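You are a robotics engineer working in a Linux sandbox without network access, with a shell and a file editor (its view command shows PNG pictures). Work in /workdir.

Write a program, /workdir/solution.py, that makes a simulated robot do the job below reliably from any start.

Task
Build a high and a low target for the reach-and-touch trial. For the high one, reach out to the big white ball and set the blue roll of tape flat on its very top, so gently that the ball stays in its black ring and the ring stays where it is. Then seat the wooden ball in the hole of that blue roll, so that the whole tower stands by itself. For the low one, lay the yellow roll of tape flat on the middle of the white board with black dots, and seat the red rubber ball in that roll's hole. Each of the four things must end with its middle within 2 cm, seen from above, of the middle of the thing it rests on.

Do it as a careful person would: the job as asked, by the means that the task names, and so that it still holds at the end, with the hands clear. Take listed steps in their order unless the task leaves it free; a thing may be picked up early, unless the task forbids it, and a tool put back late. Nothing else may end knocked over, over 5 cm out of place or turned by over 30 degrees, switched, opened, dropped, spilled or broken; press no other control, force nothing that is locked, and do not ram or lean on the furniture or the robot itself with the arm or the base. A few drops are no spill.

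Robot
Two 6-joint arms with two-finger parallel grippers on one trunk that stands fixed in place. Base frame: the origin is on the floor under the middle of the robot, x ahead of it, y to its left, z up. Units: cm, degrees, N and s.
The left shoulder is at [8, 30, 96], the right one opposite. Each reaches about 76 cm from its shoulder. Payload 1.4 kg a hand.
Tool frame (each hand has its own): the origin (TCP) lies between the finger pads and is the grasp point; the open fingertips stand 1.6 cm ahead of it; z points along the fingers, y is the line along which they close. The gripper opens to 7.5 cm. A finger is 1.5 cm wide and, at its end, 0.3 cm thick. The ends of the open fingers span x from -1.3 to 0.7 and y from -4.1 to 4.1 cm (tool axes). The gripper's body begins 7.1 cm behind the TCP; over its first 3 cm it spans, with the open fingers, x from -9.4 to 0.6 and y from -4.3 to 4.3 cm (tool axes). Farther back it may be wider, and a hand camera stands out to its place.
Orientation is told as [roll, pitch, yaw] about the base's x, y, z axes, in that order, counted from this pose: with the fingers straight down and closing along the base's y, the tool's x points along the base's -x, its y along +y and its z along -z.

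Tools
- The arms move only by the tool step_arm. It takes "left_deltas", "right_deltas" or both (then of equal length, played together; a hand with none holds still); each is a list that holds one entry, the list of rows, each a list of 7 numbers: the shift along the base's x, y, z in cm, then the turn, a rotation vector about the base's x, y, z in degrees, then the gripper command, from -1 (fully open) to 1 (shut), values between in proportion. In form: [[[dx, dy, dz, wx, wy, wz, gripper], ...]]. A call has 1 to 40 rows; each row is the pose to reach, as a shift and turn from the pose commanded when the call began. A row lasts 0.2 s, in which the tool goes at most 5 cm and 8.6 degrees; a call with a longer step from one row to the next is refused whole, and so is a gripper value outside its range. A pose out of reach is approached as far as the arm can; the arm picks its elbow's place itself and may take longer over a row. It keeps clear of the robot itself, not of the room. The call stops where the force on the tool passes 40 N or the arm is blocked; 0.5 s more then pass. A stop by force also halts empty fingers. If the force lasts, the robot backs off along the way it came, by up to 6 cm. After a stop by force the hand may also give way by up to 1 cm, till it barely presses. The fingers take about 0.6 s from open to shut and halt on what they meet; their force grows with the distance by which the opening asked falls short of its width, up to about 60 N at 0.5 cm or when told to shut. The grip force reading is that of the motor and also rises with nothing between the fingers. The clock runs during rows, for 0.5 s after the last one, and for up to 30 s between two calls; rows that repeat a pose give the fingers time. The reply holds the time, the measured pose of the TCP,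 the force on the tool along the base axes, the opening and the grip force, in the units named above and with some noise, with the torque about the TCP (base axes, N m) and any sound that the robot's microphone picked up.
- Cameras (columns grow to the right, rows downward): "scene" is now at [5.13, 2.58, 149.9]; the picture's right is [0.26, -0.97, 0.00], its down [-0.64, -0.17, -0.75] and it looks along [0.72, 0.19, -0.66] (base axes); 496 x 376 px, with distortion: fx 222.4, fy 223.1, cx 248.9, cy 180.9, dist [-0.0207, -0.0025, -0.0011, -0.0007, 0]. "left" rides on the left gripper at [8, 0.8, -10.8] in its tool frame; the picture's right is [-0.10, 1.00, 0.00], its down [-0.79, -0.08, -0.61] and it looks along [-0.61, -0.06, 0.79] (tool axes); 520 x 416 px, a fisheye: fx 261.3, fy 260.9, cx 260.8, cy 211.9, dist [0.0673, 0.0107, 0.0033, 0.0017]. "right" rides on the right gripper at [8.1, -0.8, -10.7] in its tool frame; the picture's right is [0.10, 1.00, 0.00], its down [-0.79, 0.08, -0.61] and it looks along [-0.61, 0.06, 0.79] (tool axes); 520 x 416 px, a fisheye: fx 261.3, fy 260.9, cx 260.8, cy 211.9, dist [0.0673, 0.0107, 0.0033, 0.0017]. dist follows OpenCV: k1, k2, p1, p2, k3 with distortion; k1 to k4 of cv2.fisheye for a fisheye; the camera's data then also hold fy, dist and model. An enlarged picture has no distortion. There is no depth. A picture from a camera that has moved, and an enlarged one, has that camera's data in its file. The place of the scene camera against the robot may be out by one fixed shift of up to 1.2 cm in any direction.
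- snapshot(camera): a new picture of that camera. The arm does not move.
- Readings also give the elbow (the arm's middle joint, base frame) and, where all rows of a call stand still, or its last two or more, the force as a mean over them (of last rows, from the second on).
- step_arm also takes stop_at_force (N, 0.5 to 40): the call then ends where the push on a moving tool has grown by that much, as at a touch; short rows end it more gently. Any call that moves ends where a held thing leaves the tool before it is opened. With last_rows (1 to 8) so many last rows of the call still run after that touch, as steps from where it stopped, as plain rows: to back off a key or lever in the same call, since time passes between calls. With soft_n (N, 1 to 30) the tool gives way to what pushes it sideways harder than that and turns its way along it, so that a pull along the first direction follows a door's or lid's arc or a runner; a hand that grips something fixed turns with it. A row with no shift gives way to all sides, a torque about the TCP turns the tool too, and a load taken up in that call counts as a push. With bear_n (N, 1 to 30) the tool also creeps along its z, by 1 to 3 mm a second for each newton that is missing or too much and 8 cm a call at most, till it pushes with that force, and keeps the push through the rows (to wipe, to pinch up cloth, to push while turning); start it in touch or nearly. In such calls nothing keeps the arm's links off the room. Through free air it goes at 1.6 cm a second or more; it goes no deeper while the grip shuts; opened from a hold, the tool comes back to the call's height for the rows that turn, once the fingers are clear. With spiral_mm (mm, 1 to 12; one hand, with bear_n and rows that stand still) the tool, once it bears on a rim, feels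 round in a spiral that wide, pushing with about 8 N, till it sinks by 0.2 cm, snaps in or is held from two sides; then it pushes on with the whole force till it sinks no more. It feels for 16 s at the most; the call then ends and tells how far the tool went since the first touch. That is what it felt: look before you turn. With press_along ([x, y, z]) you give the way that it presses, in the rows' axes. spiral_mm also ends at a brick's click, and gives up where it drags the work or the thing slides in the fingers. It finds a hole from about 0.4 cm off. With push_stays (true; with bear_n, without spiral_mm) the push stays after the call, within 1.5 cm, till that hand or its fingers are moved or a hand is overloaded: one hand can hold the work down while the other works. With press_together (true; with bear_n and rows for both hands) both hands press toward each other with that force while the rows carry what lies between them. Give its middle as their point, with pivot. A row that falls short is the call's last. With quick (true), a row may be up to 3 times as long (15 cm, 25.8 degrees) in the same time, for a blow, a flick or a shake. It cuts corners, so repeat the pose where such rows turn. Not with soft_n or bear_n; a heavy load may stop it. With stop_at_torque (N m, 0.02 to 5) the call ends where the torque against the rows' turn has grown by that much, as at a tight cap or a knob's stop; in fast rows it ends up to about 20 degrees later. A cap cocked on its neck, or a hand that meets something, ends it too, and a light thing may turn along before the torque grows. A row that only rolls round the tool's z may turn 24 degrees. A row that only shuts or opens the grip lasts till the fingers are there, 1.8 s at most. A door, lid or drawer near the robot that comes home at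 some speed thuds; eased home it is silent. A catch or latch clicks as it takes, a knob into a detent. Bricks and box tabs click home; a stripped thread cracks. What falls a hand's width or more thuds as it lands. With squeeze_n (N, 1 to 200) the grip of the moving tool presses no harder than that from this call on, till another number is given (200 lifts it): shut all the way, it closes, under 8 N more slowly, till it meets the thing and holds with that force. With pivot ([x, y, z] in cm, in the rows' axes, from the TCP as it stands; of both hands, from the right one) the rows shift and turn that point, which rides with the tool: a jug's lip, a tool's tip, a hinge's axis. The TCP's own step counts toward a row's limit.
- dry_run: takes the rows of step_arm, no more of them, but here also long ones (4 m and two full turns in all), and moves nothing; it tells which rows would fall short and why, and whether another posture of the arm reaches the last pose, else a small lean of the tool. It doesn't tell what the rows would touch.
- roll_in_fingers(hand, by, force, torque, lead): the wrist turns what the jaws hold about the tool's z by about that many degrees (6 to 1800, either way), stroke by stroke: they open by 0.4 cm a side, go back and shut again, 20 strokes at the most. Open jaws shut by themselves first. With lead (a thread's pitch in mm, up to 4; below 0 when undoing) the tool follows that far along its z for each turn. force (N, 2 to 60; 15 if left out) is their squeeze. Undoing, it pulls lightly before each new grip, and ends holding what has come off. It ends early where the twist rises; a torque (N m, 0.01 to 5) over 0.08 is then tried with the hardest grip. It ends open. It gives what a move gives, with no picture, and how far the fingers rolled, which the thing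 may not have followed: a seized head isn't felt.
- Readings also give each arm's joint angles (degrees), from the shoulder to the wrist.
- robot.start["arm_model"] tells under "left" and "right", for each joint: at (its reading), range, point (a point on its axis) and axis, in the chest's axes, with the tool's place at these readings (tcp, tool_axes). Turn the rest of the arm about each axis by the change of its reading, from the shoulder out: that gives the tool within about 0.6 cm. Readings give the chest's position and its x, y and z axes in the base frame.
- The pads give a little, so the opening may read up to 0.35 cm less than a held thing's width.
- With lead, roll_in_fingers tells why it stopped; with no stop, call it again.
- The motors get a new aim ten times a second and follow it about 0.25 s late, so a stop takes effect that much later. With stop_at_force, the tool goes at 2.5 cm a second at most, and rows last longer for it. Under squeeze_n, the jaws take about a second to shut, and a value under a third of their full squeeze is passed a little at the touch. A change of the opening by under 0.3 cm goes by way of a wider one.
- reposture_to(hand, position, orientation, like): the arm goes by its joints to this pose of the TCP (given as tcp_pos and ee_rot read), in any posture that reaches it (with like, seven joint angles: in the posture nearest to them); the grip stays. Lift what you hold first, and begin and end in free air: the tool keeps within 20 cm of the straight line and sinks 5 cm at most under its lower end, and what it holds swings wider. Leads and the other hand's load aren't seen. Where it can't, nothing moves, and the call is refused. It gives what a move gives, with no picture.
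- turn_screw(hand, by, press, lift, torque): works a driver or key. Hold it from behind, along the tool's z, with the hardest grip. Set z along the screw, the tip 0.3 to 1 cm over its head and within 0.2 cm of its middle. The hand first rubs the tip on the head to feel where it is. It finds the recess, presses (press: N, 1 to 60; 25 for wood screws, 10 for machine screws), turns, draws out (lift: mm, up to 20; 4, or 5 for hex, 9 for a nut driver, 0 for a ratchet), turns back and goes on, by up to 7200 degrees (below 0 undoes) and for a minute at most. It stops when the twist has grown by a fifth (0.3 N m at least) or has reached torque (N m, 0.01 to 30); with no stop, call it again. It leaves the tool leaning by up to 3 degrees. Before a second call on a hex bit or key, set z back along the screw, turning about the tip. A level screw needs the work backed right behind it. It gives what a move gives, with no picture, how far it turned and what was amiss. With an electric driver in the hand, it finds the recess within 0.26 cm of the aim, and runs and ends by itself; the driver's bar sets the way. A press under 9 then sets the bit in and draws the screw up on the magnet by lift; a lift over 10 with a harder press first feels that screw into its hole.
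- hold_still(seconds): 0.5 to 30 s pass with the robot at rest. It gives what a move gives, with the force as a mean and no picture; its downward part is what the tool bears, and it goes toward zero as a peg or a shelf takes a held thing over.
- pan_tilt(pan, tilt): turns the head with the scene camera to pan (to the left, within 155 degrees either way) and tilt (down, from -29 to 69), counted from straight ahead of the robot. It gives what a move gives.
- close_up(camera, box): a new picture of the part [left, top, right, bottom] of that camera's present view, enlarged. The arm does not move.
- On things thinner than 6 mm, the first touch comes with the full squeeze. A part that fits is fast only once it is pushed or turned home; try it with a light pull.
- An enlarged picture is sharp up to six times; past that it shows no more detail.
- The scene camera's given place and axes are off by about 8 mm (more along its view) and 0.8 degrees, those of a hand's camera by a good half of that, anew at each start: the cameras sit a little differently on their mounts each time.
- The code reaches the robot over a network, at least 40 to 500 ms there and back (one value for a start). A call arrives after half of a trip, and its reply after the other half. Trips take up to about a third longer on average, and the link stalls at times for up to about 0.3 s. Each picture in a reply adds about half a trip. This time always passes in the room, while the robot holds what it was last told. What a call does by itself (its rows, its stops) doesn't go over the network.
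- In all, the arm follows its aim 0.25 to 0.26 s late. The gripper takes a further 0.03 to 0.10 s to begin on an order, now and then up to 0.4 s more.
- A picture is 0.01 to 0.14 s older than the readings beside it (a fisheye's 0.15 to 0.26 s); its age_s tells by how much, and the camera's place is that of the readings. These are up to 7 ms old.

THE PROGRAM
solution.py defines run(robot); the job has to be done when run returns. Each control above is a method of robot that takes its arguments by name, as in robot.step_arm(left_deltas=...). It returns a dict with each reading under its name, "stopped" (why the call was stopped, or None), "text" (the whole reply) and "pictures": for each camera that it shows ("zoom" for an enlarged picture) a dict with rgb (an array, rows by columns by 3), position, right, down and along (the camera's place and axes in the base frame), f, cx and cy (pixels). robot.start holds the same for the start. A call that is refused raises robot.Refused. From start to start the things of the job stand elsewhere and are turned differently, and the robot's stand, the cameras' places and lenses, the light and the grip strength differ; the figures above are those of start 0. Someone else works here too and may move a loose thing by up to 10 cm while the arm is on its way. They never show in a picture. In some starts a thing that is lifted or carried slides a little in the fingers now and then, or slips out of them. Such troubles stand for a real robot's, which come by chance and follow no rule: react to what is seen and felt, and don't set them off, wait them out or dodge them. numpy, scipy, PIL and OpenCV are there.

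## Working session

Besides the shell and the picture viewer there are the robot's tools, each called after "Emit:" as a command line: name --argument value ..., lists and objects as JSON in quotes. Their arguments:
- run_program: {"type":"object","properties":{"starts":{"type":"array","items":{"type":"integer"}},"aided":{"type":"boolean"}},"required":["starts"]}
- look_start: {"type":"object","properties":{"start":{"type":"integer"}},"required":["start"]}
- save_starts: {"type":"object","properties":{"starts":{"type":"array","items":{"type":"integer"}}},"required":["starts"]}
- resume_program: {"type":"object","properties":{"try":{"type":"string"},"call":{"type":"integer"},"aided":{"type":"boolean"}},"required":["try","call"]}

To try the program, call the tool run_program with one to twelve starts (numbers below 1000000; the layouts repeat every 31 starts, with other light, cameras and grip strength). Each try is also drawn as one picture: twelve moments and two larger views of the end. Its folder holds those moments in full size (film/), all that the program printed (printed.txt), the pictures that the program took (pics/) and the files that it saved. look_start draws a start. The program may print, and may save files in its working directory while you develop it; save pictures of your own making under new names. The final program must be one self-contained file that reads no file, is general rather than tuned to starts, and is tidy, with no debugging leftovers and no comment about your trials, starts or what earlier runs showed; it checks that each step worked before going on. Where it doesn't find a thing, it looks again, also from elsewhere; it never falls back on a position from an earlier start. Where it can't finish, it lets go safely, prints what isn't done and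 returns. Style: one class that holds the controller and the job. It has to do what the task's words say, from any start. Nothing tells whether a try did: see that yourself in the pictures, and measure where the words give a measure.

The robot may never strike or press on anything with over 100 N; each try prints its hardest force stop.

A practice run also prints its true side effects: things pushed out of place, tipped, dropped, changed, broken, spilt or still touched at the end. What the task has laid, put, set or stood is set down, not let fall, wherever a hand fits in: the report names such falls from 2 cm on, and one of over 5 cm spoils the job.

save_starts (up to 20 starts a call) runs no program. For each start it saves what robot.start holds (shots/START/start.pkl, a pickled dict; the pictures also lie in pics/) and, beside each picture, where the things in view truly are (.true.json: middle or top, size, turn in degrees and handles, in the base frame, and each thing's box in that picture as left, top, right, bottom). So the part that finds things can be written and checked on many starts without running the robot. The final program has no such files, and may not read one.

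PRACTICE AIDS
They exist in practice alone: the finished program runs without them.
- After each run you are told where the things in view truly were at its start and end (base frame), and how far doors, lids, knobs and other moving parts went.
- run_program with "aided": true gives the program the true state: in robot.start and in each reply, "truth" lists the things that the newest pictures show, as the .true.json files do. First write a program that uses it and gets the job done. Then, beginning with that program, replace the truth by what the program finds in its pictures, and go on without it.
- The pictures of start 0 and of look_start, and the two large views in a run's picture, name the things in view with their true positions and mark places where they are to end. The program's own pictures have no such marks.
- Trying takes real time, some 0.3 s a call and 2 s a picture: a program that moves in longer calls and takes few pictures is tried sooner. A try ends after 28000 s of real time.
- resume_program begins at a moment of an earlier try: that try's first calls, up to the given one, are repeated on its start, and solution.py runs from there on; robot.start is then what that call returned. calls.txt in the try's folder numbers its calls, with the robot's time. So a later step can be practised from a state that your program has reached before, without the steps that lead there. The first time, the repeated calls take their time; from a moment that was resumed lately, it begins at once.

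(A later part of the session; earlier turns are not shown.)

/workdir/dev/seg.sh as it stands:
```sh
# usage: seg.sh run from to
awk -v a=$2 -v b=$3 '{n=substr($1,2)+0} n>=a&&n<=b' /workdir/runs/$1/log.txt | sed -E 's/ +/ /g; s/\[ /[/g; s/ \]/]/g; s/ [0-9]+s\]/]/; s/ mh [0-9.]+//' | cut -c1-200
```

```bash
cd /workdir; sed -n 800,1100p dev/prog.py; cat dev/tail.py; cat dev/mk.sh
```

```text
            if hit > arm.mount_hit:
                arm.mount, arm.mount_hit = dict(position=position, axes=axes), hit
        if arm.held:
            pic.update(arm.mount)
            arm.load = find(pic, arm.held, lambda centre, slack: np.linalg.norm(centre) < 3 * slack,
                            arm.load, [arm.load["axis"]]) or arm.load
            hide(pic, extent(arm.held, arm.load, pic["position"]))
        tcp, axes = self.pose(arm)
        pic.update(position=tcp + axes @ arm.mount["position"], axes=axes @ arm.mount["axes"])
        between = [name for name, fit in self.things.items() if np.linalg.norm(fit["centre"] - tcp) < 2.5]
        seen = {name: self.spot(pic, name, self.things[name], 11, 0.1) for name in between if name != arm.held}
        finger = np.vstack([FINGER, FINGER_ROOT]) - [0, (7.5 - self.opening(arm)) / 2, 0]
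        for side in (1, -1):
            hide(pic, tcp + finger * [1, side, 1] @ axes.T)
        for name in ABOVE_TABLE:
            if name != arm.held and name not in seen:
                seen[name] = self.spot(pic, name, self.things.get(name), 11, 0.1)
        seen = {name: fit for name, fit in seen.items() if fit and fit.get("hit", 1) > (0.3 if name == focus else 0.5)}
        strays = self.register(arm, pic, seen)
        new_tcp, new_axes = self.pose(arm)
        swing = new_axes @ axes.T
        for name, fit in seen.items():
            near = np.linalg.norm(fit["centre"] - pic["position"]) < 35 or name not in self.things
            if name == focus or (name in strays and near and fit.get("hit", 1) > 0.75):
                moved = {key: swing @ fit[key] for key in ("axis", "length") if key in fit}
                if "ball" in name:
                    moved["axis"] = UP
                self.things[name] = dict(moved, centre=new_tcp + swing @ (fit["centre"] - tcp))
        return focus in seen

    def register(self, arm, pic, seen):
        """Corrects the arm's skew and shift by where it sees the mapped things. Returns those that don't fit."""
        tcp, axes = self.pose(arm)
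        sights = []
        for name, fit in seen.items():
            if name in self.things:
                way = fit["centre"] - pic["position"]
                far = np.linalg.norm(way)
                depth = way * far / pic["f"] / RADIUS.get(name, 6) * 0.35 / fit.get("hit", 1) ** 2
                sights.append((name, self.things[name]["centre"] - fit["centre"],
                               np.c_[np.radians(np.cross(np.eye(3), fit["centre"] - tcp)).T, np.eye(3)],
                               (0.15 + 0.004 * far) ** 2 * np.eye(3) + np.outer(depth, depth)))
        if "board" in seen:
            normal = seen["board"]["axis"]
            sights.append((None, UP - normal, np.c_[np.radians(np.cross(np.eye(3), normal)).T, np.zeros((3, 3))],
                           1e-4 * np.eye(3)))

        def update(chosen, doubt, penalty):
            sure = np.linalg.inv(doubt) + sum(h.T @ np.linalg.solve(noise, h) for _, _, h, noise in chosen)
            pull = sum((h.T @ np.linalg.solve(noise, miss) for _, miss, h, noise in chosen), np.zeros(6))
            change = np.linalg.solve(sure, pull)
            rest = sum(miss @ np.linalg.solve(noise, miss) for _, miss, _, noise in chosen) - pull @ change
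            return rest + penalty - 20 * len(chosen), change, np.linalg.inv(sure), [sight[0] for sight in chosen]

        updates = [update(chosen, *belief) for belief in ((arm.doubt, 0), (FIRST_DOUBT, 25))
                   for count in range(len(sights) + 1) for chosen in combinations(sights, count)]
        _, change, arm.doubt, fitting = min(updates, key=lambda candidate: candidate[0])
        arm.skew, arm.shift = arm.skew @ turn(change[:3] @ axes), arm.shift + change[3:]
        return set(seen) - set(fitting)

    def calibrate(self, arm):
        """Shows the hand's camera the board and the things around it from near by, to learn where the hand truly is."""
        yaw, board = -30 * np.sign(arm.foot[1]), self.things["board"]["centre"]
        for back in (8, 4):
            self.travel(arm, board + turn(UP * yaw) @ [-back, 0, 13], hand_axes(yaw, 30))
            if self.look(arm, "board"):
                return

    # Planning

    def room(self, tcp, axes, ignored, load=0):
        """Least distance from the hand at these poses to the table, the apparatus and the things."""
        spheres = np.vstack([BODY_SPHERES, FINGER_SPHERES, [0, 0, 0, load]])
        points = tcp[..., None, :] + spheres[:, :3] @ np.swapaxes(axes, -1, -2)
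        cells, height = cell_of(points), points[..., 2] - self.level
        gaps = np.hypot(sample(self.from_apparatus, cells), np.maximum(height - APPARATUS_HEIGHT, 0))
        to_table = np.hypot(np.minimum(sample(self.inward, cells), 0), np.maximum(height, 0))
        gaps = np.where(np.arange(len(spheres)) < len(BODY_SPHERES), np.minimum(gaps, to_table), gaps)
        for name in set(self.things) - {"board", *ignored}:
            way = points - self.things[name]["centre"]
            if "ball" in name:
                gaps = np.minimum(gaps, np.linalg.norm(way, axis=-1) - RADIUS[name])
            else:
                gaps = np.minimum(gaps, np.maximum(np.hypot(way[..., 0], way[..., 1]) - RADIUS[name],
                                                   way[..., 2] - ROLL_HALF))
        return (gaps - spheres[:, 3]).min(-1)

    def effort(self, arm, name, centre):
        """How awkward each of the GRIPS is for taking or leaving the thing there; infinite where it can't be done."""
        stack = {name} | {other for other, fit in self.things.items() if flat(fit["centre"] - centre) < 2.5}
        cost = ((TILTS - 30) / 30) ** 2
        for tcp in way_in(grip_point(name, centre, GRIPS), GRIPS):
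            joints = self.joints(arm, tcp, GRIPS)
            spare, room = np.minimum(joints - LOW, HIGH - joints).min(-1), self.room(tcp, GRIPS, stack)
            cost = (cost + np.where((spare < 2) | (room < 0.3), np.inf, 0) + (np.maximum(22 - spare, 0) / 12) ** 2
                    + np.maximum(2.5 - room, 0) ** 2 + (joints[..., 4] / 70) ** 2 + (joints[..., 5] / 100) ** 2)
        return cost

    def spare_spots(self, name):
        """Free places on the near part of the table, the nearest to the thing first."""
        spots = np.mgrid[20:80:2.0, -50:50:2.0, 0:1].reshape(3, -1).T + UP * (self.level + ABOVE_TABLE[name])
        free = (sample(self.inward, cell_of(spots)) > 5.5) & (sample(self.from_apparatus, cell_of(spots)) > 6)
        free &= spots[:, 0] < max(fit["centre"][0] for fit in self.things.values()) - 8
        for other in set(self.things) - {name}:
            away = np.linalg.norm((spots - self.things[other]["centre"])[:, :2], axis=1)
            free &= away > RADIUS[name] + RADIUS.get(other, 8) + 2.5
        return sorted(spots[free], key=lambda spot: flat(spot - self.things[name]["centre"]))[:50]

    def route(self, name, goal):
        """The arm and grip for a thing, and the spare spot to take it to if it can't go straight to the goal."""
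        def efforts(centre):
            return np.array([self.effort(arm, name, centre) for arm in self.arms])

        def leg(take, leave):
            return take + leave.min(axis=(1, 2) if "ball" in name else 1, keepdims=True)

        axis = self.things[name]["axis"]
        here = efforts(self.things[name]["centre"]) + (np.degrees(GRIPS[..., 1] @ axis) / 4) ** 2
        if lean_of(axis) > 20:
            goal = None
        there = np.zeros_like(here) if goal is None else efforts(goal)
        options = [(leg(here, there) + (np.inf if goal is None else 0), None)]
        if options[0][0].min() > 10:
            for spot in self.spare_spots(name):
                between = efforts(spot)
                options.append((leg(here, between) + leg(between, there).min() + 2, spot))
        cost, spot = min(options, key=lambda option: option[0].min())
        if np.isinf(cost.min()):
            raise RuntimeError(f"no hand can move the {name}")
        side, *grip = np.unravel_index(cost.argmin(), cost.shape)
        return self.arms[side], GRIPS[tuple(grip)], spot

    # The job

    def seat(self, name):
        """Where the thing's middle belongs."""
        base = self.things[RESTS_ON[name]]
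        return base["centre"] + RISE[name] * base["axis"] * np.sign(base["axis"][2])

    def rests(self, name, slack):
        if not {name, RESTS_ON.get(name)} <= set(self.things):
            return False
        off = self.things[name]["centre"] - self.seat(name)
        return flat(off) < slack and abs(off[2]) < 0.9 and lean_of(self.things[name]["axis"]) < 20

    def home_in(self, arm, focus, target, axes, stages):
        """Brings the TCP down by stages onto target(), which each picture corrects.

        Returns False if the focus has moved, or the load has turned, so much that a new plan is needed.
        """
        planned, load = target(), arm.load

        def outdated():
            return np.linalg.norm(target() - planned) > 2 or (arm.held and angle(arm.load["axis"], load["axis"]) > 4)

        outlook = way_in(planned, axes)[0]
        for station in (outlook, outlook + 5 * UP, outlook + 6 * (UP - np.cross(axes[:, 1], UP))):
            self.travel(arm, station, axes)
            if self.look(arm, focus) or not focus:
                break
        else:
            raise RuntimeError(f"the {focus} is not where it was")
        if outdated():
            return False
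        if station is not outlook:
            self.travel(arm, outlook, axes)
        # On a slight slant the shoulder keeps turning one way, so that its friction does not change sides.
        slant = UP - 0.2 * unit((planned - arm.foot) * [1, 1, 0])
        for height, slack in stages:
            for _ in range(4):
                self.reach(arm, target() + height * slant, axes)
                self.look(arm, focus)
                if outdated():
                    return False
                off = misfit(target() + height * slant - self.pose(arm)[0], slack)
                if off < 1:
                    break
            if off > (2.5 if focus else 8):
                raise RuntimeError(f"the {arm.side} hand does not get to its aim")
        return True

    def back_out(self, arm):
        tcp, axes = self.pose(arm)
        self.drive(arm, self.line(arm, [(station, axes) for station in way_in(tcp, axes)[1::-1]], 0.9))

    def pick(self, arm, name, axes):
        """Grips and lifts the thing. Returns False if it turns out to lie elsewhere."""
        if not self.home_in(arm, name, lambda: grip_point(name, self.things[name]["centre"], axes), axes,
                            PICK_STAGES):
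            return False
        tcp, axes = self.pose(arm)
        self.set_grip(arm, [1.0] * 4, squeeze_n=SQUEEZE)
        if abs(self.opening(arm) - 2 * RADIUS[name] + 0.25) > 0.6:
            self.release(arm)
            raise RuntimeError(f"the fingers missed the {name}")
        arm.held, arm.load = name, dict(centre=(self.things[name]["centre"] - tcp) @ axes * [1, 0, 1], axis=UP @ axes)
        self.back_out(arm)
        self.look(arm)
        return True

    def place(self, arm, spot=None):
        """Sets the load on its seat, or on a spot of the table, and lets go."""
        name = arm.held

        def goal():
            return self.seat(name) if spot is None else spot

        for _ in range(6):
            lean = lean_of(GRIPS @ arm.load["axis"]) * ("roll" in name)
            cost = self.effort(arm, name, goal()) + (lean / 2.5) ** 2
            grip = np.unravel_index(cost.argmin(), cost.shape)
            if np.isinf(cost[grip]) or (spot is None and lean[grip] > 12):
                break
            axes, dip = GRIPS[grip], RADIUS[name] * np.sin(np.radians(max(lean[grip] - 3, 0)))
            if self.home_in(arm, RESTS_ON[name] if spot is None else None,
                            lambda: goal() + dip * UP - axes @ arm.load["centre"], axes, PLACE_STAGES):
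                self.things[name] = dict(centre=goal(), axis=UP)
                self.release(arm)
                self.back_out(arm)
                return
        raise RuntimeError(f"the {name} can't be set down there as it is held")

    def transfer(self, name, to_seat):
        """Takes a thing toward its seat, or out of the way."""
        for _ in range(3):
            arm, axes, spot = self.route(name, self.seat(name) if to_seat else None)
            self.clear_hands(but=arm)
            if self.pick(arm, name, axes):
                self.place(arm, spot)
                return

    def attempt(self, step, *arguments, **options):
        """Runs a step and reports its failure instead of raising it, so that the hands can still be cleared."""
        try:
            step(*arguments, **options)
        except Exception as trouble:
            print(f"Trouble: {trouble}.")

    def put_back(self, arm):
        """Sets the load down where it came from, else on a spare spot, else on whatever lies below it."""
        for spot in [self.things[arm.held]["centre"], *self.spare_spots(arm.held)[::10]]:
            if arm.held:
                self.attempt(self.place, arm, spot)
        if arm.held:
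            rows = np.tile([0, 0, 0, 0, 0, 0, arm.grip], (30, 1))
            rows[:, 2] = np.linspace(0, self.level + ABOVE_TABLE[arm.held] - self.pose(arm)[0][2], len(rows))
            self.attempt(self.send, arm, rows, stop_at_force=15)
            self.release(arm)

    def withdraw(self, arm):
        if arm.held:
            self.put_back(arm)
        self.rise(arm, 2)
        arm.grip = -1.0
        self.travel(arm, *self.resting_pose(arm))

    def clear_hands(self, but=None):
        """Puts down what is still held and takes the hands to their resting poses."""
        for arm in self.arms:
            for _ in range(3):
                if arm is not but and np.linalg.norm(self.pose(arm)[0] - self.resting_pose(arm)[0]) > 4:
                    self.attempt(self.withdraw, arm)

    def next_move(self, tries):
        """The first thing in the job's order that has to move, and whether to its seat; None when nothing is left."""
        for roll, ball in (("blue roll", "wooden ball"), ("yellow roll", "red ball")):
            loaded = self.rests(ball, 1.6)
            if not self.rests(roll, 1.6 if loaded or tries[roll] > 3 else 0.9):
                if {roll, RESTS_ON[roll]} <= set(self.things) and max(tries[roll], tries[ball]) < 8:
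                    return (ball, False) if loaded else (roll, True)
            elif not loaded and ball in self.things and tries[ball] < 8:
                return ball, True
        return None

    def build(self):
        for arm in self.arms:
            tcp, _ = self.pose(arm)
            self.drive(arm, self.line(arm, [(tcp + 12 * UP, hand_axes(0, 10)), self.resting_pose(arm)], 2.8))
        self.find_level()
        self.survey()
        self.inward, self.from_apparatus = table_plan(next(self.head_views())[1], self.level, self.things)
        for arm in self.arms:
            self.clear_hands(but=arm)
            self.calibrate(arm)
        tries = dict.fromkeys(RESTS_ON, 0)
        while move := self.next_move(tries):
            tries[move[0]] += 1
            self.attempt(self.transfer, *move)
            self.clear_hands()
            self.survey_at_rest()

    def run(self):
        self.attempt(self.build)
        self.clear_hands()
        for name, base in RESTS_ON.items():
            if not self.rests(name, 1.6):
                print(f"Not done: the {name} does not rest on the {base}.")


def run(robot):
    TargetBuilder(robot).run()


# ---- practice only
import pickle, traceback, time
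TEST = ''
def run(robot):
    rng = np.random.default_rng(int(robot.start['pictures']['scene']['rgb'].sum()))
    np.set_printoptions(precision=2, suppress=True, linewidth=250)
    L = open('log.txt', 'w'); calls = []; S = dict(n=0, truth={}, t=0)
    def say(*a): print(f"[{S['n']} {S['t']:.0f}s]", *a, file=L, flush=True)
    def note(r):
        T = {}
        for t in r.get('truth') or []:
            n, c = t['name'], np.array(t.get('centre', t.get('top', [0, 0, 0])), float)
            if n == 'insulating tape': n = 'blue roll' if c[1] < S.get('by', 0) - 6 else 'yellow roll'
            if n == 'dot calibration board': n = 'board'; S.setdefault('by', c[1]); c = c + [0, 0, .3]
            if n in ABOVE_TABLE: T[n] = c
        for n, c in T.items():
            o = S['truth'].get(n)
            if o is not None and np.linalg.norm(o - c) > 0.09: say('   TRUE', n, c, 'moved', c - o)
            S['truth'][n] = c
    class Proxy:
        start = robot.start; Refused = robot.Refused
        def __getattr__(s, name):
            def f(**k):
                r = getattr(robot, name)(**k); S['n'] += 1; S['t'] = r.get('t', S['t'])
                calls.append((name, k, {a: b for a, b in r.items() if a != 'pictures'})); note(r)
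                extra = {a: b for a, b in r.items() if a not in robot.start and a not in ('pictures', 'truth') and 'mean' not in a and 'allow' not in a}
                if r.get('stopped') or (extra and name == 'step_arm'): say('   REPLY', r.get('stopped'), extra)
                return r
            return f
    note(robot.start); note(robot.start)
    class B(TargetBuilder):
        def survey(s):
            super().survey()
            say('SURVEY level %.2f' % s.level, 'missing', set(ABOVE_TABLE) - set(s.things))
            o = s.things['board']['centre'] - S['truth']['board'] if 'board' in S['truth'] and 'board' in s.things else None
            for n, f in s.things.items():
                say('   ', n, f['centre'], 'ax', f['axis'][:2], 'hit %.2f' % f.get('hit', 1), f.get('margin', ''),
                    ('err', f['centre'] - o - S['truth'][n]) if o is not None and n in S['truth'] else '',
                    ('seat off', f['centre'] - s.seat(n)) if n in RESTS_ON and s.rests(n, 3) else '')
        def register(s, arm, pic, seen):
            t0, a0 = s.pose(arm); r = super().register(arm, pic, seen); t1, a1 = s.pose(arm)
            say('  look', arm.side, 'tcp', t1, 'skew', turn_of(arm.skew), 'shift', arm.shift, 'mh %.2f' % arm.mount_hit, 'w', s.opening(arm), 'STRAY %s' % r if r else '',
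                'load %s tilt %.1f side %.1f hit %.2f' % (arm.load['centre'], np.degrees(np.arctan2(*-arm.load['axis'][::2])), np.degrees(arm.load['axis'][1]), arm.load.get('hit', 0)) if arm.held else '')
            say('       ', ' '.join(f"{n[:2]}{t1 + a1 @ a0.T @ (f['centre'] - t0) - s.things[n]['centre']}{f.get('hit', 1):.2f}" for n, f in seen.items() if n in s.things))
            return r
        def reach(s, arm, tcp, axes, *a):
            n = S['n']; super().reach(arm, tcp, axes, *a)
            say('  reach', tcp, 'err', s.pose(arm)[0] - tcp, turn_of(s.pose(arm)[1] @ axes.T), 'calls', S['n'] - n)
        def route(s, name, goal):
            t = time.process_time(); arm, axes, spot = super().route(name, goal)
            say('ROUTE', name, arm.side, yt(axes), 'spot', spot, 'cpu %.1f' % (time.process_time() - t)); return arm, axes, spot
        def home_in(s, arm, focus, target, axes, *a):
            say('HOME', arm.held, '->', focus, yt(axes), target(), 'q', s.joints(arm, target(), axes), 'room %.1f' % s.room(target(), axes, {arm.held, focus, 'white ball' if focus == 'blue roll' and arm.held else None}))
            r = super().home_in(arm, focus, target, axes, *a); say('HOMED', r, target() - s.pose(arm)[0]); return r
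        def set_grip(s, arm, *a, **k):
            super().set_grip(arm, *a, **k); say('GRIP', s.opening(arm), s.reading[arm.side + '_finger_force'], s.pose(arm)[0])
        def travel(s, arm, tcp, axes):
            if 'drop' in TEST and arm.held and arm.held not in S and np.linalg.norm(tcp - s.pose(arm)[0]) > 8:
                S[arm.held] = 1; S['drop'] = rng.uniform(.1, .95)
            super().travel(arm, tcp, axes)
        def send(s, arm, rows, **k):
            if 'drop' in S:
                n = int(S.pop('drop') * (len(rows) - 3)); rows = rows[:n + 3].copy(); rows[n:, 6] = -1; arm.grip = -1.0
                say('FORCED DROP', arm.held, n); arm.held = None; super().send(arm, rows)
                arm.aim = joints_for(poses_at([arm.aim])[0][0] + rows[-1, :3], turn(rows[-1, 3:6]) @ poses_at([arm.aim])[1][0])
                raise RuntimeError('forced drop')
            super().send(arm, rows, **k)
        def transfer(s, *a):
            if 'edge' in TEST and a[0] == 'yellow roll' and 'edge' not in S:
                S['edge'] = 1; arm = s.arms[0]; s.pick(arm, a[0], hand_axes(-25, 40)); A = hand_axes(rng.uniform(-15, 15), -42)
                spot = s.things['red ball']['centre'] + [-3, 13, .5]
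                s.travel(arm, spot + 6 * UP, A)
                for h in (2, 0, 0): s.reach(arm, spot + h * UP - A @ arm.load['centre'], A)
                say('FORCED EDGE', s.joints(arm)); s.release(arm); s.rise(arm, 8); return
            if 'move' in TEST and 'm' + a[0] not in S:
                S['m' + a[0]] = 1; n = rng.choice([a[0], a[0], RESTS_ON[a[0]]]); d = turn(UP * rng.uniform(0, 360)) @ [rng.uniform(2, 10), 0, 0]
                s.things[n]['centre'] = s.things[n]['centre'] + d; say('FORCED MOVE', n, d)
            try: super().transfer(*a)
            except Exception as e: say('TROUBLE', e if isinstance(e, RuntimeError) else traceback.format_exc()); raise
    def yt(R): return 'yaw %.0f tilt %.0f' % (np.degrees(np.arctan2(-R[0, 1], R[1, 1])), np.degrees(np.arccos(-R[2, 2])))
    try: B(Proxy()).run()
    except Exception: say(traceback.format_exc()); print(traceback.format_exc()[-600:])
    say('END cpu %.0f' % time.process_time())
    pickle.dump(robot.start, open('start.pkl', 'wb'))
    pickle.dump(calls, open('calls.pkl', 'wb'))
cd /workdir/dev; cat prog.py tail.py | sed "s/^TEST = ''/TEST = '$1'/" > ../solution.py; python3 -c "import sys;sys.path.insert(0,'..');import solution"
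```

```bash
cd /workdir; cp dev/prog.py solution.py; cp dev/prog.py dev/old/prog_ctx3.py; sh dev/seg.sh 013_start118 100 122
```

```text
[100] reach [39.69 -6.47 91.44] err [-0.18 -0.11 -0.14] [-0.32 0.15 -0.03] calls 1
[101] look right tcp [39.48 -6.59 91.33] skew [3.18 0.58 2.14] shift [0.21 0.85 0.86] w 7.5 
[101] wo[-0.01 -0.03 -0.01]1.00 re[0.08 0.2 -0.03]1.00 bl[-0.21 0.12 0.03]0.54 bo[-0.01 -0.04 -0.04]1.00
[102] reach [40.14 -6.18 88.63] err [0.07 0. 0.06] [0.19 0.13 -0.03] calls 1
[103] look right tcp [40.2 -6.2 88.64] skew [3.17 0.6 2.18] shift [0.2 0.83 0.81] w 7.5 
[103] wo[-0.03 -0.01 -0.01]0.99 re[0.03 0.13 0.02]1.00 bl[2.27 -0.51 0.24]0.62
[103] HOMED True [-0.09 0.01 -0.02]
[104] TRUE wooden ball [40. -7.1 87.5] moved [0. -0.1 0.]
[104] GRIP 4.87 18.7 [40.02 -6.33 88.29]
[105] TRUE wooden ball [39.2 -7.7 93.6] moved [-0.8 -0.6 6.1]
[106] look right tcp [39.09 -6.97 94.42] skew [3.22 0.63 2.16] shift [0.22 0.72 0.78] w 4.87 load [-0.41 -0. 0.04] tilt -180.0 side 0.0 hit 0.68
[106] re[-0.01 0.28 -0.06]1.00 bl[0.43 -0.14 -0.03]0.84 ye[0.23 0.44 -0.13]0.89
[106] HOME wooden ball -> blue roll yaw 7 tilt 50 [66.16 -20.85 99.33] q [7.22 41.53 45.38 28.78 3.45 2.33] room 12.1
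[107] TRUE wooden ball [62.3 -21.7 104.3] moved [23.1 -14. 10.7]
[108] look right tcp [62.16 -20.79 105.08] skew [3.16 0.66 2.23] shift [-0.06 1.28 0.63] w 4.87 load [-0.39 -0. 0.06] tilt -180.0 side 0.0 hit 0.83
[108] bl[0.02 -0.03 0.01]1.00
[109] TRUE wooden ball [65.8 -21.7 101.6] moved [3.5 0. -2.7]
[109] reach [65.57 -20.95 102.17] err [0.07 0.04 0.27] [0.08 -0.33 -0.07] calls 1
[110] look right tcp [65.69 -20.86 102.4] skew [3.19 0.65 2.23] shift [-0.01 1.33 0.59] w 4.87 load [-0.41 0.01 0.08] tilt -180.0 side 0.0 hit 0.87
[110] bl[-0.02 -0.02 0.02]0.99
[111] TRUE wooden ball [65.9 -21.7 99.4] moved [0.1 0. -2.2]
[111] reach [65.88 -20.92 100.48] err [-0.11 0.02 -0.27] [-0.03 0.46 -0.12] calls 1
[112] look right tcp [65.78 -20.91 100.2] skew [3.19 0.66 2.23] shift [0. 1.33 0.58] w 4.87 load [-0.41 0. 0.08] tilt -180.0 side 0.0 hit 0.67
[112] bl[-0.02 0. 0.01]0.76
[113] TRUE blue roll [66.2 -21.8 95.9] moved [0.1 0. 0.]
[113] TRUE wooden ball [66.3 -21.7 98.6] moved [0.4 0. -0.8]
[113] reach [66.04 -20.88 99.52] err [0.2 -0.01 -0.11] [0.02 -0.43 0.13] calls 1
[114] look right tcp [66.19 -20.88 99.41] skew [3.2 0.63 2.22] shift [-0.04 1.35 0.58] w 4.87 load [-0.36 0. 0.04] tilt -180.0 side 0.0 hit 0.63
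[114] bl[0.06 -0.01 -0.01]0.67
[114] HOMED True [0.06 -0.01 -0.02]
[115] TRUE blue roll [66.6 -22. 95.8] moved [0.4 -0.2 -0.1]
[115] TRUE wooden ball [66.9 -22.1 98.6] moved [0.6 -0.4 0.]
[115] GRIP 7.5 0.0 [66.3 -20.98 99.22]
```

Emit:
run_program --starts '[118]'

```text
start 118: the program ran to its end; ended at 270 s after 155 calls; force stops 0; side effects: none; picture: runs/014_start118/film.png
truly, at the start (base frame, cm): insulating tape middle [52.6, -19.0, 85.9], turned -75.0 degrees; white ball middle [66.0, -22.0, 90.2], turned -90.0 degrees; wooden ball middle [40.0, -7.0, 87.5], turned -90.0 degrees; insulating tape middle [48.2, 20.6, 85.9], turned -175.0 degrees; dot calibration board middle [49.0, 3.0, 85.3], turned -90.0 degrees; red ball middle [37.0, 20.0, 88.0], turned -90.0 degrees; speed dial middle [57.8, 22.0, 91.0], turned to -50.0 degrees (shut -50.0, open 50.0); rubber ball ring middle [66.0, -22.0, 85.7], turned -90.0 degrees; touch probe middle [41.0, 53.9, 86.0], turned -90.0 degrees; touch meter switch middle [58.3, 7.8, 91.0], turned to 25.0 degrees (shut -25.0, open 25.0); turntable platter middle [72.5, 28.2, 90.6], turned to 0.0 degrees (shut 0.0, open 360.0); zero button middle [57.9, -1.5, 90.9], slid to -0.0 (shut 0.0, open 0.4); reset button middle [68.0, 48.5, 89.9], slid to -0.0 (shut 0.0, open 0.4); roll timer switch middle [67.3, 55.5, 90.0], turned to -25.0 degrees (shut -25.0, open 25.0); touch meter cup middle [71.0, 3.0, 92.0], slid to 0.0 (shut -0.1, open 0.6)
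truly, at the end (base frame, cm): insulating tape middle [66.0, -21.9, 95.9], turned -97.0 degrees; white ball middle [66.0, -22.0, 90.2], turned -90.0 degrees; wooden ball middle [66.0, -21.8, 98.6], turned -113.0 degrees; insulating tape middle [48.9, 2.9, 86.5], turned 171.0 degrees; dot calibration board middle [49.0, 3.0, 85.3], turned -90.0 degrees; red ball middle [48.9, 2.9, 89.9], turned -105.0 degrees; touch probe middle [41.0, 53.9, 86.0], turned -90.0 degrees; turntable switch middle [57.2, 37.0, 90.5], turned to -25.0 degrees (shut -25.0, open 25.0); speed dial middle [57.8, 22.0, 91.0], turned to -50.0 degrees (shut -50.0, open 50.0); reset button middle [68.0, 48.5, 89.9], slid to -0.0 (shut 0.0, open 0.4); roll timer switch middle [67.3, 55.5, 90.0], turned to -25.0 degrees (shut -25.0, open 25.0); rubber ball ring middle [66.0, -22.0, 85.7], turned -90.0 degrees; turntable platter middle [72.5, 28.2, 90.6], turned to 0.0 degrees (shut 0.0, open 360.0); touch meter switch middle [58.3, 7.8, 91.0], turned to 25.0 degrees (shut -25.0, open 25.0); blue ball middle [60.2, 77.5, 88.2], turned -90.0 degrees
truly, parts that move: speed dial turns from -50 (shut) to 50 (open) degrees: -50 at the start, -50 to -50 on the way, -50 at the end; touch meter switch turns from -25 (shut) to 25 (open) degrees: 25 at the start, 25 to 25 on the way, 25 at the end; turntable platter turns from 0 (shut) to 360 (open) degrees: 0 at the start, 0 to 0 on the way, 0 at the end; zero button slides from 0 (shut) to 4 (open) mm: -0 at the start, -0 to -0 on the way, -0 at the end; reset button slides from 0 (shut) to 4 (open) mm: -0 at the start, -0 to -0 on the way, -0 at the end; roll timer switch turns from -25 (shut) to 25 (open) degrees: -25 at the start, -25 to -25 on the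 way, -25 at the end; touch meter cup slides from -1 (shut) to 6 (open) mm: 0 at the start, 0 to 0 on the way, 0 at the end; turntable switch turns from -25 (shut) to 25 (open) degrees: -25 at the start, -25 to -25 on the way, -25 at the end
Trouble: the yellow roll slipped out of the fingers.
```

```bash
cd /workdir; cat dev/ev.py; python3 dev/ev.py runs/010* runs/011* runs/013* | cut -c1-260 | head -120
```

```text
"""events of aided runs: things moved while not near a hand, slides, release drops"""
import sys,pickle,re,numpy as np
np.set_printoptions(precision=1,suppress=True,linewidth=200)
for d in sys.argv[1:]:
    out=[];held=None;last=None;pend=[];load=None
    for l in open(d+'/log.txt'):
        l=re.sub(r' +',' ',l.strip());n=l.split(' ')[0][1:]
        m=re.search(r'TRUE (.*?) \[(.*?)\] moved \[(.*?)\]',l)
        if m: pend.append((n,m[1],np.array(m[2].split(),float),np.array(m[3].split(),float)));continue
        if 'ROUTE' in l: name=re.search(r'ROUTE (\w+ \w+)',l)[1];out.append('| '+name[:2]+(' spot' if 'spot [' in l else ''))
        g='GRIP' in l
        for pn,nm,c,mv in pend:
            if g and nm==name:
                if np.abs(mv).max()>.25: out.append(f'{"rel" if held else "grip"}@{pn}{mv}')
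            elif nm!=held and (np.abs(mv).max()>.15 or nm=='white ball'): out.append(f'{nm.upper()}@{pn}{mv}')
        pend=[]
        if g: held=name if float(l.split('GRIP ')[1].split()[0])<7 else None;load=None
        m=re.search(r'load \[(.*?)\] tilt (\S+)',l)
        if m:
            v=np.array(m[1].split()+[m[2]],float)
            if load is not None and (np.abs(v-load)>[.25,.25,.25,3]).any(): out.append(f'SLIDE@{n}{v-load}')
            load=v
        if 'FORCED' in l or 'TROUBLE' in l or 'REPLY' in l or 'HOMED False' in l or 'missing {' in l: out.append(l[:110])
    print(d[5:],re.sub(r'\[ +','[',re.sub(r' +',' ',' '.join(out))))
010_start1 | bl | wo | ye BOARD@102[-0.1 -0.3 0. ] | re
010_start10 | bl | wo BLUE ROLL@74[0.2 0. 0. ] | ye | re YELLOW ROLL@133[0.2 -0.1 0. ]
010_start11 | bl | wo WHITE BALL@72[0. 0. 0.1] WHITE BALL@74[0. 0. -0.1] | ye grip@91[0. 0.3 0.1] | re SLIDE@123[0.4 0. 0.4 0. ]
010_start12 | bl | wo | ye | re YELLOW ROLL@128[0.2 -0.1 0. ]
010_start13 | bl spot SLIDE@37[0.2 -0. 0.2 5.9] rel@44[0. 0. -0.6] | bl | wo | ye | re
010_start2 | bl spot | bl | wo | ye | re
011_start107 | bl | wo | ye | re
011_start108 | bl | wo BLUE ROLL@71[0.2 -0.1 0. ] | ye [99 156s] TROUBLE the board is not where it was | ye [134 209s] TROUBLE the board is not where it was | ye [167 260s] TROUBLE the board is not where it was | ye | re rel@236[-0.3 0. -0.1]
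011_start109 | bl | wo | ye rel@101[0.2 0.3 -0.2] BOARD@101[0.3 0.4 0. ] | re
011_start110 | bl WHITE BALL@41[0.1 0. 0.1] WHITE BALL@43[-0.1 0. -0.1] | wo [65 135s] HOMED False [3.41 -0.81 -4.11] BLUE ROLL@74[0.3 0.1 0. ] WHITE BALL@74[0. 0. 0.1] WHITE BALL@76[0. 0. -0.1] | ye BOARD@105[0.2 0.3 0. ] | re
011_start111 | bl | wo | ye | re
011_start112 | bl | wo | ye | re YELLOW ROLL@128[0.2 -0.1 0. ]
011_start113 | bl | wo | ye | re
011_start114 | bl | wo | ye BOARD@98[0.1 -0.3 0. ] | re
013_start118 [24 40s] FORCED MOVE white ball [-8.96 -0.94 0. ] | bl [37 70s] HOMED False [11.18 0.81 -10.55] rel@46[0. 0. -0.5] | bl rel@84[0. 0. -0.4] [95 151s] FORCED MOVE wooden ball [-7.16 1. 0. ] | wo [97 159s] HOMED False [8.27 0.74 -6.31] | wo BLUE ROLL
013_start119 [22 40s] FORCED MOVE blue roll [-6.87 1.18 0. ] | bl [24 44s] HOMED False [11.2 -0.83 -5.67] | bl [56 95s] FORCED MOVE wooden ball [-5.7 0.01 0. ] | wo [58 103s] HOMED False [6.61 1.05 -6.75] | wo YELLOW ROLL@92[-0.1 -0.3 0.1] YELLOW ROLL@93[-2.4 
013_start121 [24 38s] FORCED MOVE blue roll [4.12 2.74 0. ] | bl spot [26 44s] HOMED False [-2.34 -2.93 -5.86] | bl [57 93s] FORCED MOVE wooden ball [-4.72 0.81 0. ] | wo [59 101s] HOMED False [5.99 0.6 -6.56] | wo BLUE ROLL@75[0.2 -0.1 0. ] YELLOW ROLL@96[-2.
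```

View /workdir/runs/014_start118/film.png

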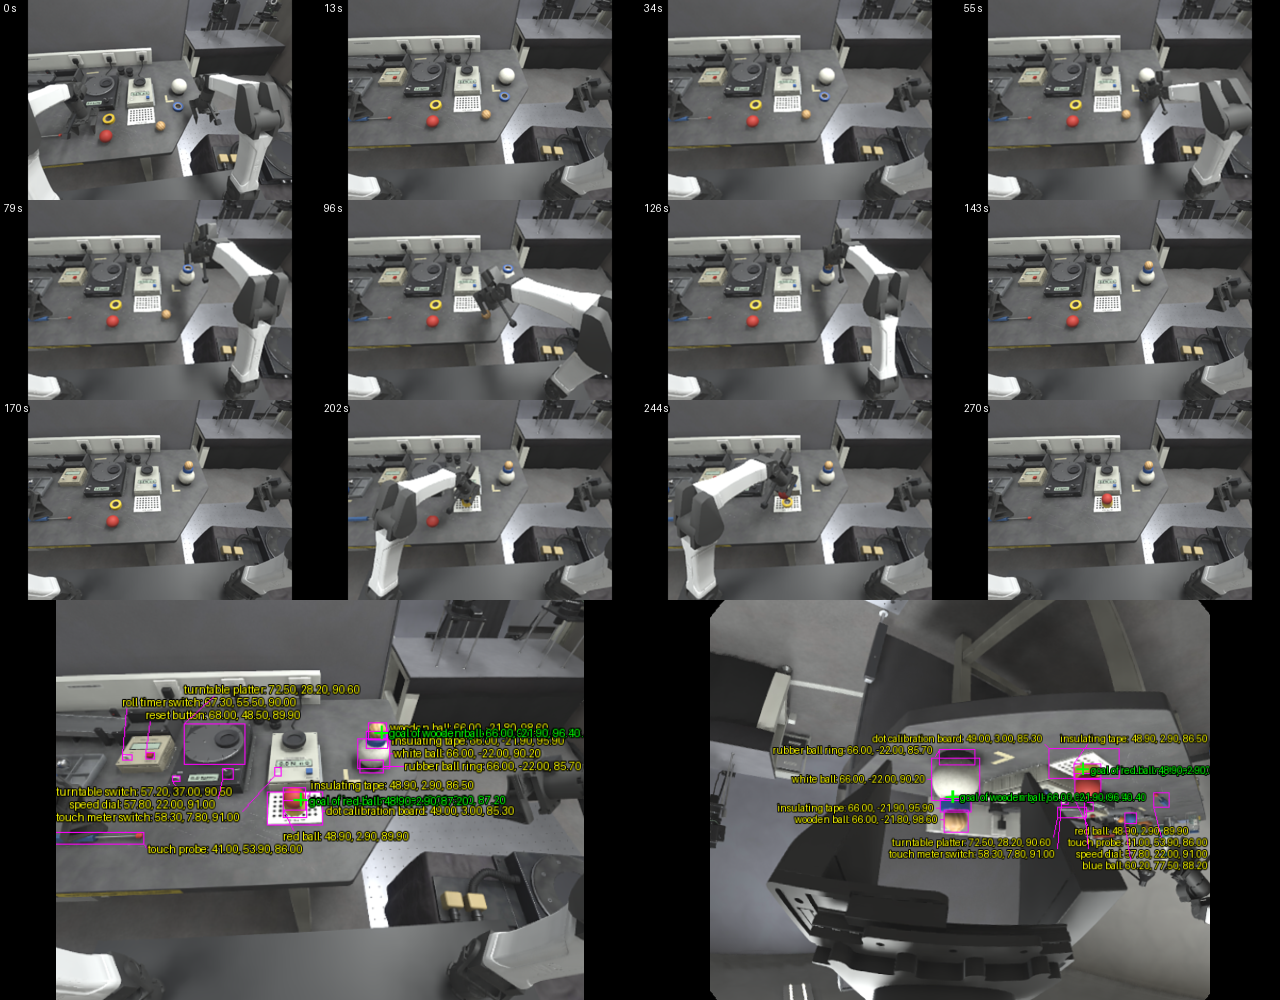

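```bash
cd /workdir; cat > dev/gr.py <<'E'
import sys,re,numpy as np
np.set_printoptions(precision=2,suppress=True,linewidth=200)
rows={}
for d in sys.argv[1:]:
    tcp=load=None;name=None;last=None
    for l in open(d+'/log.txt'):
        l=re.sub(r' +',' ',l.strip())
        m=re.search(r'ROUTE (\w+ \w+)',l)
        if m:name=m[1]
        m=re.search(r'look \w+ tcp \[(.*?)\]',l)
        if m:tcp=np.array(m[1].split(),float)
        m=re.search(r'load \[(.*?)\]',l)
        if m:load=np.array(m[1].split(),float)
        m=re.search(r'HOME .* yaw (\S+) tilt (\S+)',l)
        if m:tilt=float(m[2]);n=0
        if 'reach' in l:n+=1
        m=re.search(r'HOMED True \[(.*?)\]',l)
        if m:off=-np.array(m[1].split(),float)
        m=re.search(r'GRIP (\S+) \S+ \[(.*?)\]',l)
        if m:
            rel=float(m[1])>7
            rows.setdefault((name,rel),[]).append((d[5:],np.r_[np.array(m[2].split(),float)-tcp,off,(load[::2] if rel else [0,0]),tilt,n]))
for k,v in rows.items():
    a=np.array([x[1] for x in v]);print(k,len(a),'\n  mean',a.mean(0),'\n  std ',a.std(0),'\n  min ',a.min(0),'\n  max ',a.max(0))
E
python3 dev/gr.py runs/010* runs/011* runs/012* runs/013*
```

```text
('blue roll', False) 26 
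  mean [ 0.02  0.02 -0.07  0.   -0.03  0.03  0.    0.   52.5   2.65] 
  std  [0.06 0.04 0.12 0.12 0.11 0.15 0.   0.   6.54 1.07] 
  min  [-0.05 -0.07 -0.32 -0.24 -0.25 -0.34  0.    0.   35.    2.  ] 
  max  [ 0.16  0.14  0.25  0.31  0.17  0.46  0.    0.   60.    6.  ]
('blue roll', True) 23 
  mean [ 0.07  0.02 -0.02 -0.02  0.01  0.07  0.36  0.8  53.7   3.17] 
  std  [0.1  0.03 0.11 0.1  0.1  0.1  0.2  0.18 5.94 0.64] 
  min  [-0.11 -0.03 -0.26 -0.24 -0.18 -0.06 -0.11  0.46 35.    3.  ] 
  max  [ 0.27  0.07  0.21  0.2   0.22  0.33  0.71  1.14 60.    6.  ]
('wooden ball', False) 26 
  mean [-0.02 -0.01 -0.21  0.01  0.02  0.02  0.    0.   31.15  2.  ] 
  std  [0.06 0.05 0.08 0.12 0.1  0.09 0.   0.   3.19 0.  ] 
  min  [-0.18 -0.13 -0.45 -0.28 -0.2  -0.17  0.    0.   30.    2.  ] 
  max  [ 0.1   0.14 -0.03  0.21  0.2   0.19  0.    0.   40.    2.  ]
('wooden ball', True) 23 
  mean [-0.16  0.5  -0.35 -0.01 -0.02  0.07 -0.14  0.22 56.3   3.48] 
  std  [1.18 2.38 1.45 0.07 0.04 0.09 0.18 0.29 7.4  0.71] 
  min  [-5.67 -0.1  -7.13 -0.1  -0.1  -0.03 -0.36 -0.04 40.    3.  ] 
  max  [ 0.25 11.68  0.2   0.21  0.05  0.28  0.4   1.02 65.    5.  ]
('yellow roll', False) 25 
  mean [-0.02  0.02 -0.17 -0.01  0.02  0.02  0.    0.   27.6   2.2 ] 
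  std  [0.05 0.05 0.1  0.09 0.09 0.08 0.   0.   5.12 0.4 ] 
  min  [-0.16 -0.04 -0.35 -0.18 -0.22 -0.17  0.    0.   20.    2.  ] 
  max  [ 0.05  0.19 -0.01  0.17  0.2   0.17  0.    0.   35.    3.  ]
('yellow roll', True) 22 
  mean [ 0.07 -0.04 -0.05 -0.   -0.03  0.03 -0.07  1.03 27.95  3.05] 
  std  [0.11 0.1  0.08 0.08 0.07 0.07 0.14 0.11 5.15 0.21] 
  min  [-0.15 -0.26 -0.2  -0.14 -0.23 -0.05 -0.32  0.88 20.    3.  ] 
  max  [ 0.36  0.13  0.12  0.16  0.09  0.2   0.29  1.26 35.    4.  ]
('red ball', False) 21 
  mean [-0.03  0.04 -0.14  0.03 -0.02  0.01  0.    0.   30.24  2.  ] 
  std  [0.04 0.05 0.07 0.09 0.08 0.09 0.   0.   1.06 0.  ] 
  min  [-0.12 -0.05 -0.3  -0.1  -0.22 -0.17  0.    0.   30.    2.  ] 
  max  [ 0.02  0.15 -0.01  0.21  0.14  0.21  0.    0.   35.    2.  ]
('red ball', True) 19 
  mean [ 0.15 -0.06  0.01  0.01 -0.01  0.12 -0.12  0.21 31.32  3.11] 
  std  [0.18 0.11 0.09 0.05 0.06 0.04 0.1  0.1  2.2  0.31] 
  min  [-0.41 -0.22 -0.19 -0.08 -0.13  0.04 -0.26  0.09 30.    3.  ] 
  max  [ 0.34  0.19  0.18  0.12  0.12  0.22  0.08  0.54 35.    4.  ]
```

```bash
cd /workdir; sh dev/seg.sh 013_start118 36 60 | cut -c1-200; sh dev/seg.sh 013_start118 76 95 | cut -c1-200
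```

```text
[36] TRUE blue roll [54.9 -22.9 106.6] moved [0.2 -0.2 5.]
[37] look right tcp [54.93 -22.05 108.82] skew [3.09 -0.01 2.05] shift [0.37 1.13 1.21] w 6.02 STRAY {'white ball'} load [-0.07 0. 1.03] tilt 36.9 side 0.4 hit 0.98
[37] wh[9.33 0.81 0.6]0.82
[37] HOMED False [11.18 0.81 -10.55]
[37] HOME blue roll -> white ball yaw -0 tilt 45 [65.97 -21.24 98.42] q [7.71 46.27 36.9 38.1 -2.36 -3.4] room 12.5
[38] TRUE blue roll [62.7 -22.1 102.] moved [7.8 0.8 -4.6]
[39] look right tcp [62.65 -21.25 104.13] skew [3.05 -0. 2.06] shift [0.35 1.26 1.17] w 6.02 load [-0.06 -0. 1.02] tilt 36.9 side 0.4 hit 0.99
[39] wh[-0. -0. 0.]0.77
[40] TRUE blue roll [65.7 -22.1 99.2] moved [3. 0. -2.8]
[40] reach [65.44 -21.32 101.21] err [0.2 -0.01 0.18] [0.03 -0.38 -0.11] calls 1
[41] look right tcp [65.66 -21.29 101.42] skew [3.11 0.03 2.08] shift [0.38 1.3 1.19] w 6.02 load [-0.05 0. 1.01] tilt 36.9 side 0.4 hit 0.98
[41] wh[-0.01 -0.02 -0.01]0.66
[42] TRUE blue roll [65.8 -22.1 96.8] moved [0.1 0. -2.4]
[42] reach [65.77 -21.29 99.51] err [-0.09 -0. -0.36] [-0.1 0.15 -0.13] calls 1
[43] look right tcp [65.7 -21.33 99.08] skew [3.07 0.01 2.1] shift [0.39 1.27 1.12] w 6.02 load [-0.06 -0. 1.03] tilt 36.7 side 0.4 hit 0.98
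[43] wh[-0.02 0.02 0.05]0.63
[44] TRUE blue roll [65.8 -22.1 96.4] moved [0. 0. -0.4]
[44] reach [65.93 -21.24 98.6] err [-0.21 -0.06 -0.1] [0. 0.33 0.25] calls 1
[45] look right tcp [65.72 -21.3 98.56] skew [3.06 0.06 2.1] shift [0.4 1.27 1.18] w 6.02 load [-0.05 -0.01 1.02] tilt 36.7 side 0.4 hit 0.97
[45] wh[-0. 0. -0.07]0.66
[45] HOMED True [0.24 0.07 -0.16]
[46] TRUE blue roll [65.8 -22.1 95.9] moved [0. 0. -0.5]
[46] GRIP 7.5 0.1 [65.99 -21.24 98.77]
[76] TRUE blue roll [62.4 -22.5 102.2] moved [0.2 0. 0.6]
[77] look right tcp [62.72 -21.46 103.78] skew [2.57 -1.63 2.51] shift [0.39 1.17 0.36] w 5.99 load [0.66 0.01 0.94] tilt 55.3 side 0.8 hit 0.55
[77] wh[-0.18 -0.01 0.12]0.63
[78] TRUE blue roll [65.9 -22. 99.7] moved [3.5 0.5 -2.5]
[78] reach [66.17 -20.97 100.87] err [0. -0.04 0.32] [-0.14 -0.49 0.11] calls 1
[79] look right tcp [66.28 -20.93 101.35] skew [2.67 -1.46 2.62] shift [0.49 1.26 0.52] w 5.99 load [0.66 0.01 0.94] tilt 55.3 side 0.8 hit 0.55
[79] wh[-0.03 -0.03 -0.07]0.54
[80] TRUE blue roll [66.2 -21.8 97.3] moved [0.3 0.2 -2.4]
[80] reach [66.48 -20.96 99.1] err [0.09 0.06 -0.11] [0.01 -0.18 0.1] calls 1
[81] look right tcp [66.62 -20.83 99.] skew [2.73 -1.4 2.59] shift [0.54 1.33 0.54] w 5.99 load [0.66 0.01 0.94] tilt 55.3 side 0.8 hit 0.55
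[81] wh[-0.03 -0.04 -0.01]0.54
[82] TRUE blue roll [66.1 -21.8 96.3] moved [-0.1 0. -1.]
[82] reach [66.64 -20.97 98.13] err [-0.1 0. -0.12] [0.02 0.09 0.02] calls 1
[83] look right tcp [66.55 -20.88 98.] skew [2.8 -1.38 2.49] shift [0.55 1.41 0.54] w 5.99 load [0.66 0.01 0.94] tilt 55.3 side 0.8 hit 0.55
[83] wh[-0.02 -0.07 0.01]0.50
[83] HOMED True [0.1 -0.16 0.]
[84] TRUE blue roll [66.1 -21.8 95.9] moved [0. 0. -0.4]
[84] GRIP 7.5 0.0 [66.63 -20.84 98.03]
[95] SURVEY level 86.01 missing set()
[95] wooden ball [40.34 -6.1 88.51] ax [0. 0.] hit 1.00 ('err', array([-0.01, 0. , 0.])) 
[95] red ball [37.36 20.9 89.01] ax [0. 0.] hit 1.00 ('err', array([0.01, 0. , 0.])) 
[95] blue roll [66.43 -20.92 96.86] ax [0.01 0.04] hit 0.99 ('err', array([-0.02, -0.02, -0.05])) ('seat off', array([0.07, 0.21, 0.]))
[95] white ball [66.36 -21.13 91.21] ax [0. 0.] hit 0.68 ('err', array([0.01, -0.03, 0.])) 
[95] yellow roll [48.57 21.5 86.96] ax [-0. -0.] hit 0.97 ('err', array([0.02, 0.01, 0.05])) 
[95] board [49.35 3.89 86.61] ax [0. -0.] hit 1.00 ('err', array([0., 0., 0.])) 
[95] FORCED MOVE wooden ball [-7.16 1. 0.]
[95] ROUTE wooden ball right yaw 38 tilt 30 spot None cpu 0.1
[95] HOME None -> wooden ball yaw 38 tilt 30 [32.99 -5.25 88.72] q [40.83 6. 109.64 21.94 1.17 -0.4] room 7.8
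```

```bash
cd /workdir; cat dev/seg.sh; awk -F'[][ ]' '$2>=46 && $2<=76' runs/013_start118/log.txt | tr -s ' ' | cut -c1-190
```

```text
# usage: seg.sh run from to
awk -v a=$2 -v b=$3 '{n=substr($1,2)+0} n>=a&&n<=b' /workdir/runs/$1/log.txt | sed -E 's/ +/ /g; s/\[ /[/g; s/ \]/]/g; s/ [0-9]+s\]/]/; s/ mh [0-9.]+//' | cut -c1-200
[46 85s] TRUE blue roll [ 65.8 -22.1 95.9] moved [ 0. 0. -0.5]
[46 85s] GRIP 7.5 0.1 [ 65.99 -21.24 98.77]
[66 104s] SURVEY level 86.01 missing set()
[66 104s] wooden ball [40.34 -6.1 88.51] ax [0. 0.] hit 1.00 ('err', array([0., 0., 0.])) 
[66 104s] red ball [37.38 20.91 89.01] ax [0. 0.] hit 1.00 ('err', array([ 0.04, 0.01, -0. ])) 
[66 104s] blue roll [ 66.1 -21.24 96.86] ax [-0.05 -0.02] hit 0.97 ('err', array([-0.04, -0.04, -0.05])) ('seat off', array([-1.19, -0.42, 0. ]))
[66 104s] yellow roll [48.57 21.51 86.96] ax [-0. -0.] hit 0.97 ('err', array([0.03, 0.01, 0.05])) 
[66 104s] board [49.34 3.9 86.61] ax [ 0. -0.] hit 1.00 ('err', array([0., 0., 0.])) 
[66 104s] white ball [ 67.29 -20.82 91.21] ax [0. 0.] hit 0.68 ('err', array([0.95, 0.28, 0. ])) 
[66 104s] ROUTE blue roll right yaw 7 tilt 50 spot None cpu 0.1
[66 104s] HOME None -> blue roll yaw 7 tilt 50 [ 65.61 -21.31 97.73] q [ 6.23 39.58 52.81 23.9 4.03 2.92] room 1.5
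[68 110s] look right tcp [ 61.66 -21.96 103.46] skew [3.09 0.18 2.11] shift [-0.03 1.02 0.59] mh 0.85 w 7.5 
[68 110s] bl[0.01 0.01 0.01]0.98
[69 115s] reach [ 65.07 -21.38 100.55] err [-0.21 0.02 -0.01] [-0.06 0.08 0.16] calls 1
[70 115s] look right tcp [ 64.92 -21.33 100.53] skew [3.13 0.26 2.1 ] shift [0.03 1.05 0.59] mh 0.85 w 7.5 
[70 115s] bl[-0.02 -0.01 0. ]1.00
[71 118s] reach [ 65.6 -21.31 97.75] err [0.11 0.07 0.16] [ 0.08 -0.12 -0.21] calls 1
[72 118s] look right tcp [ 65.72 -21.24 97.93] skew [3.14 0.3 2.1 ] shift [0.04 1.05 0.61] mh 0.85 w 7.5 
[72 118s] bl[-0. -0. -0.01]1.00
[72 118s] HOMED True [-0.12 -0.07 -0.19]
[73 121s] GRIP 5.99 19.1 [ 65.73 -21.29 97.61]
[74 125s] TRUE blue roll [ 62.2 -22.5 101.6] moved [-3.6 -0.4 5.7]
[75 125s] look right tcp [ 62.47 -21.61 103.27] skew [ 2.52 -1.43 2.53] shift [0.29 1.17 0.45] mh 0.85 w 5.99 load [0.66 0.01 0.94] tilt 55.3 side 0.8 hit 0.55
[75 125s] wh[-0.31 -0.11 0.19]0.71
[75 125s] HOME blue roll -> white ball yaw 7 tilt 55 [ 66.9 -20.88 97.94] q [ 6.86 40.46 51.47 20.8 3. 2.95] room 9.5
[76 127s] TRUE blue roll [ 62.4 -22.5 102.2] moved [0.2 0. 0.6]
```

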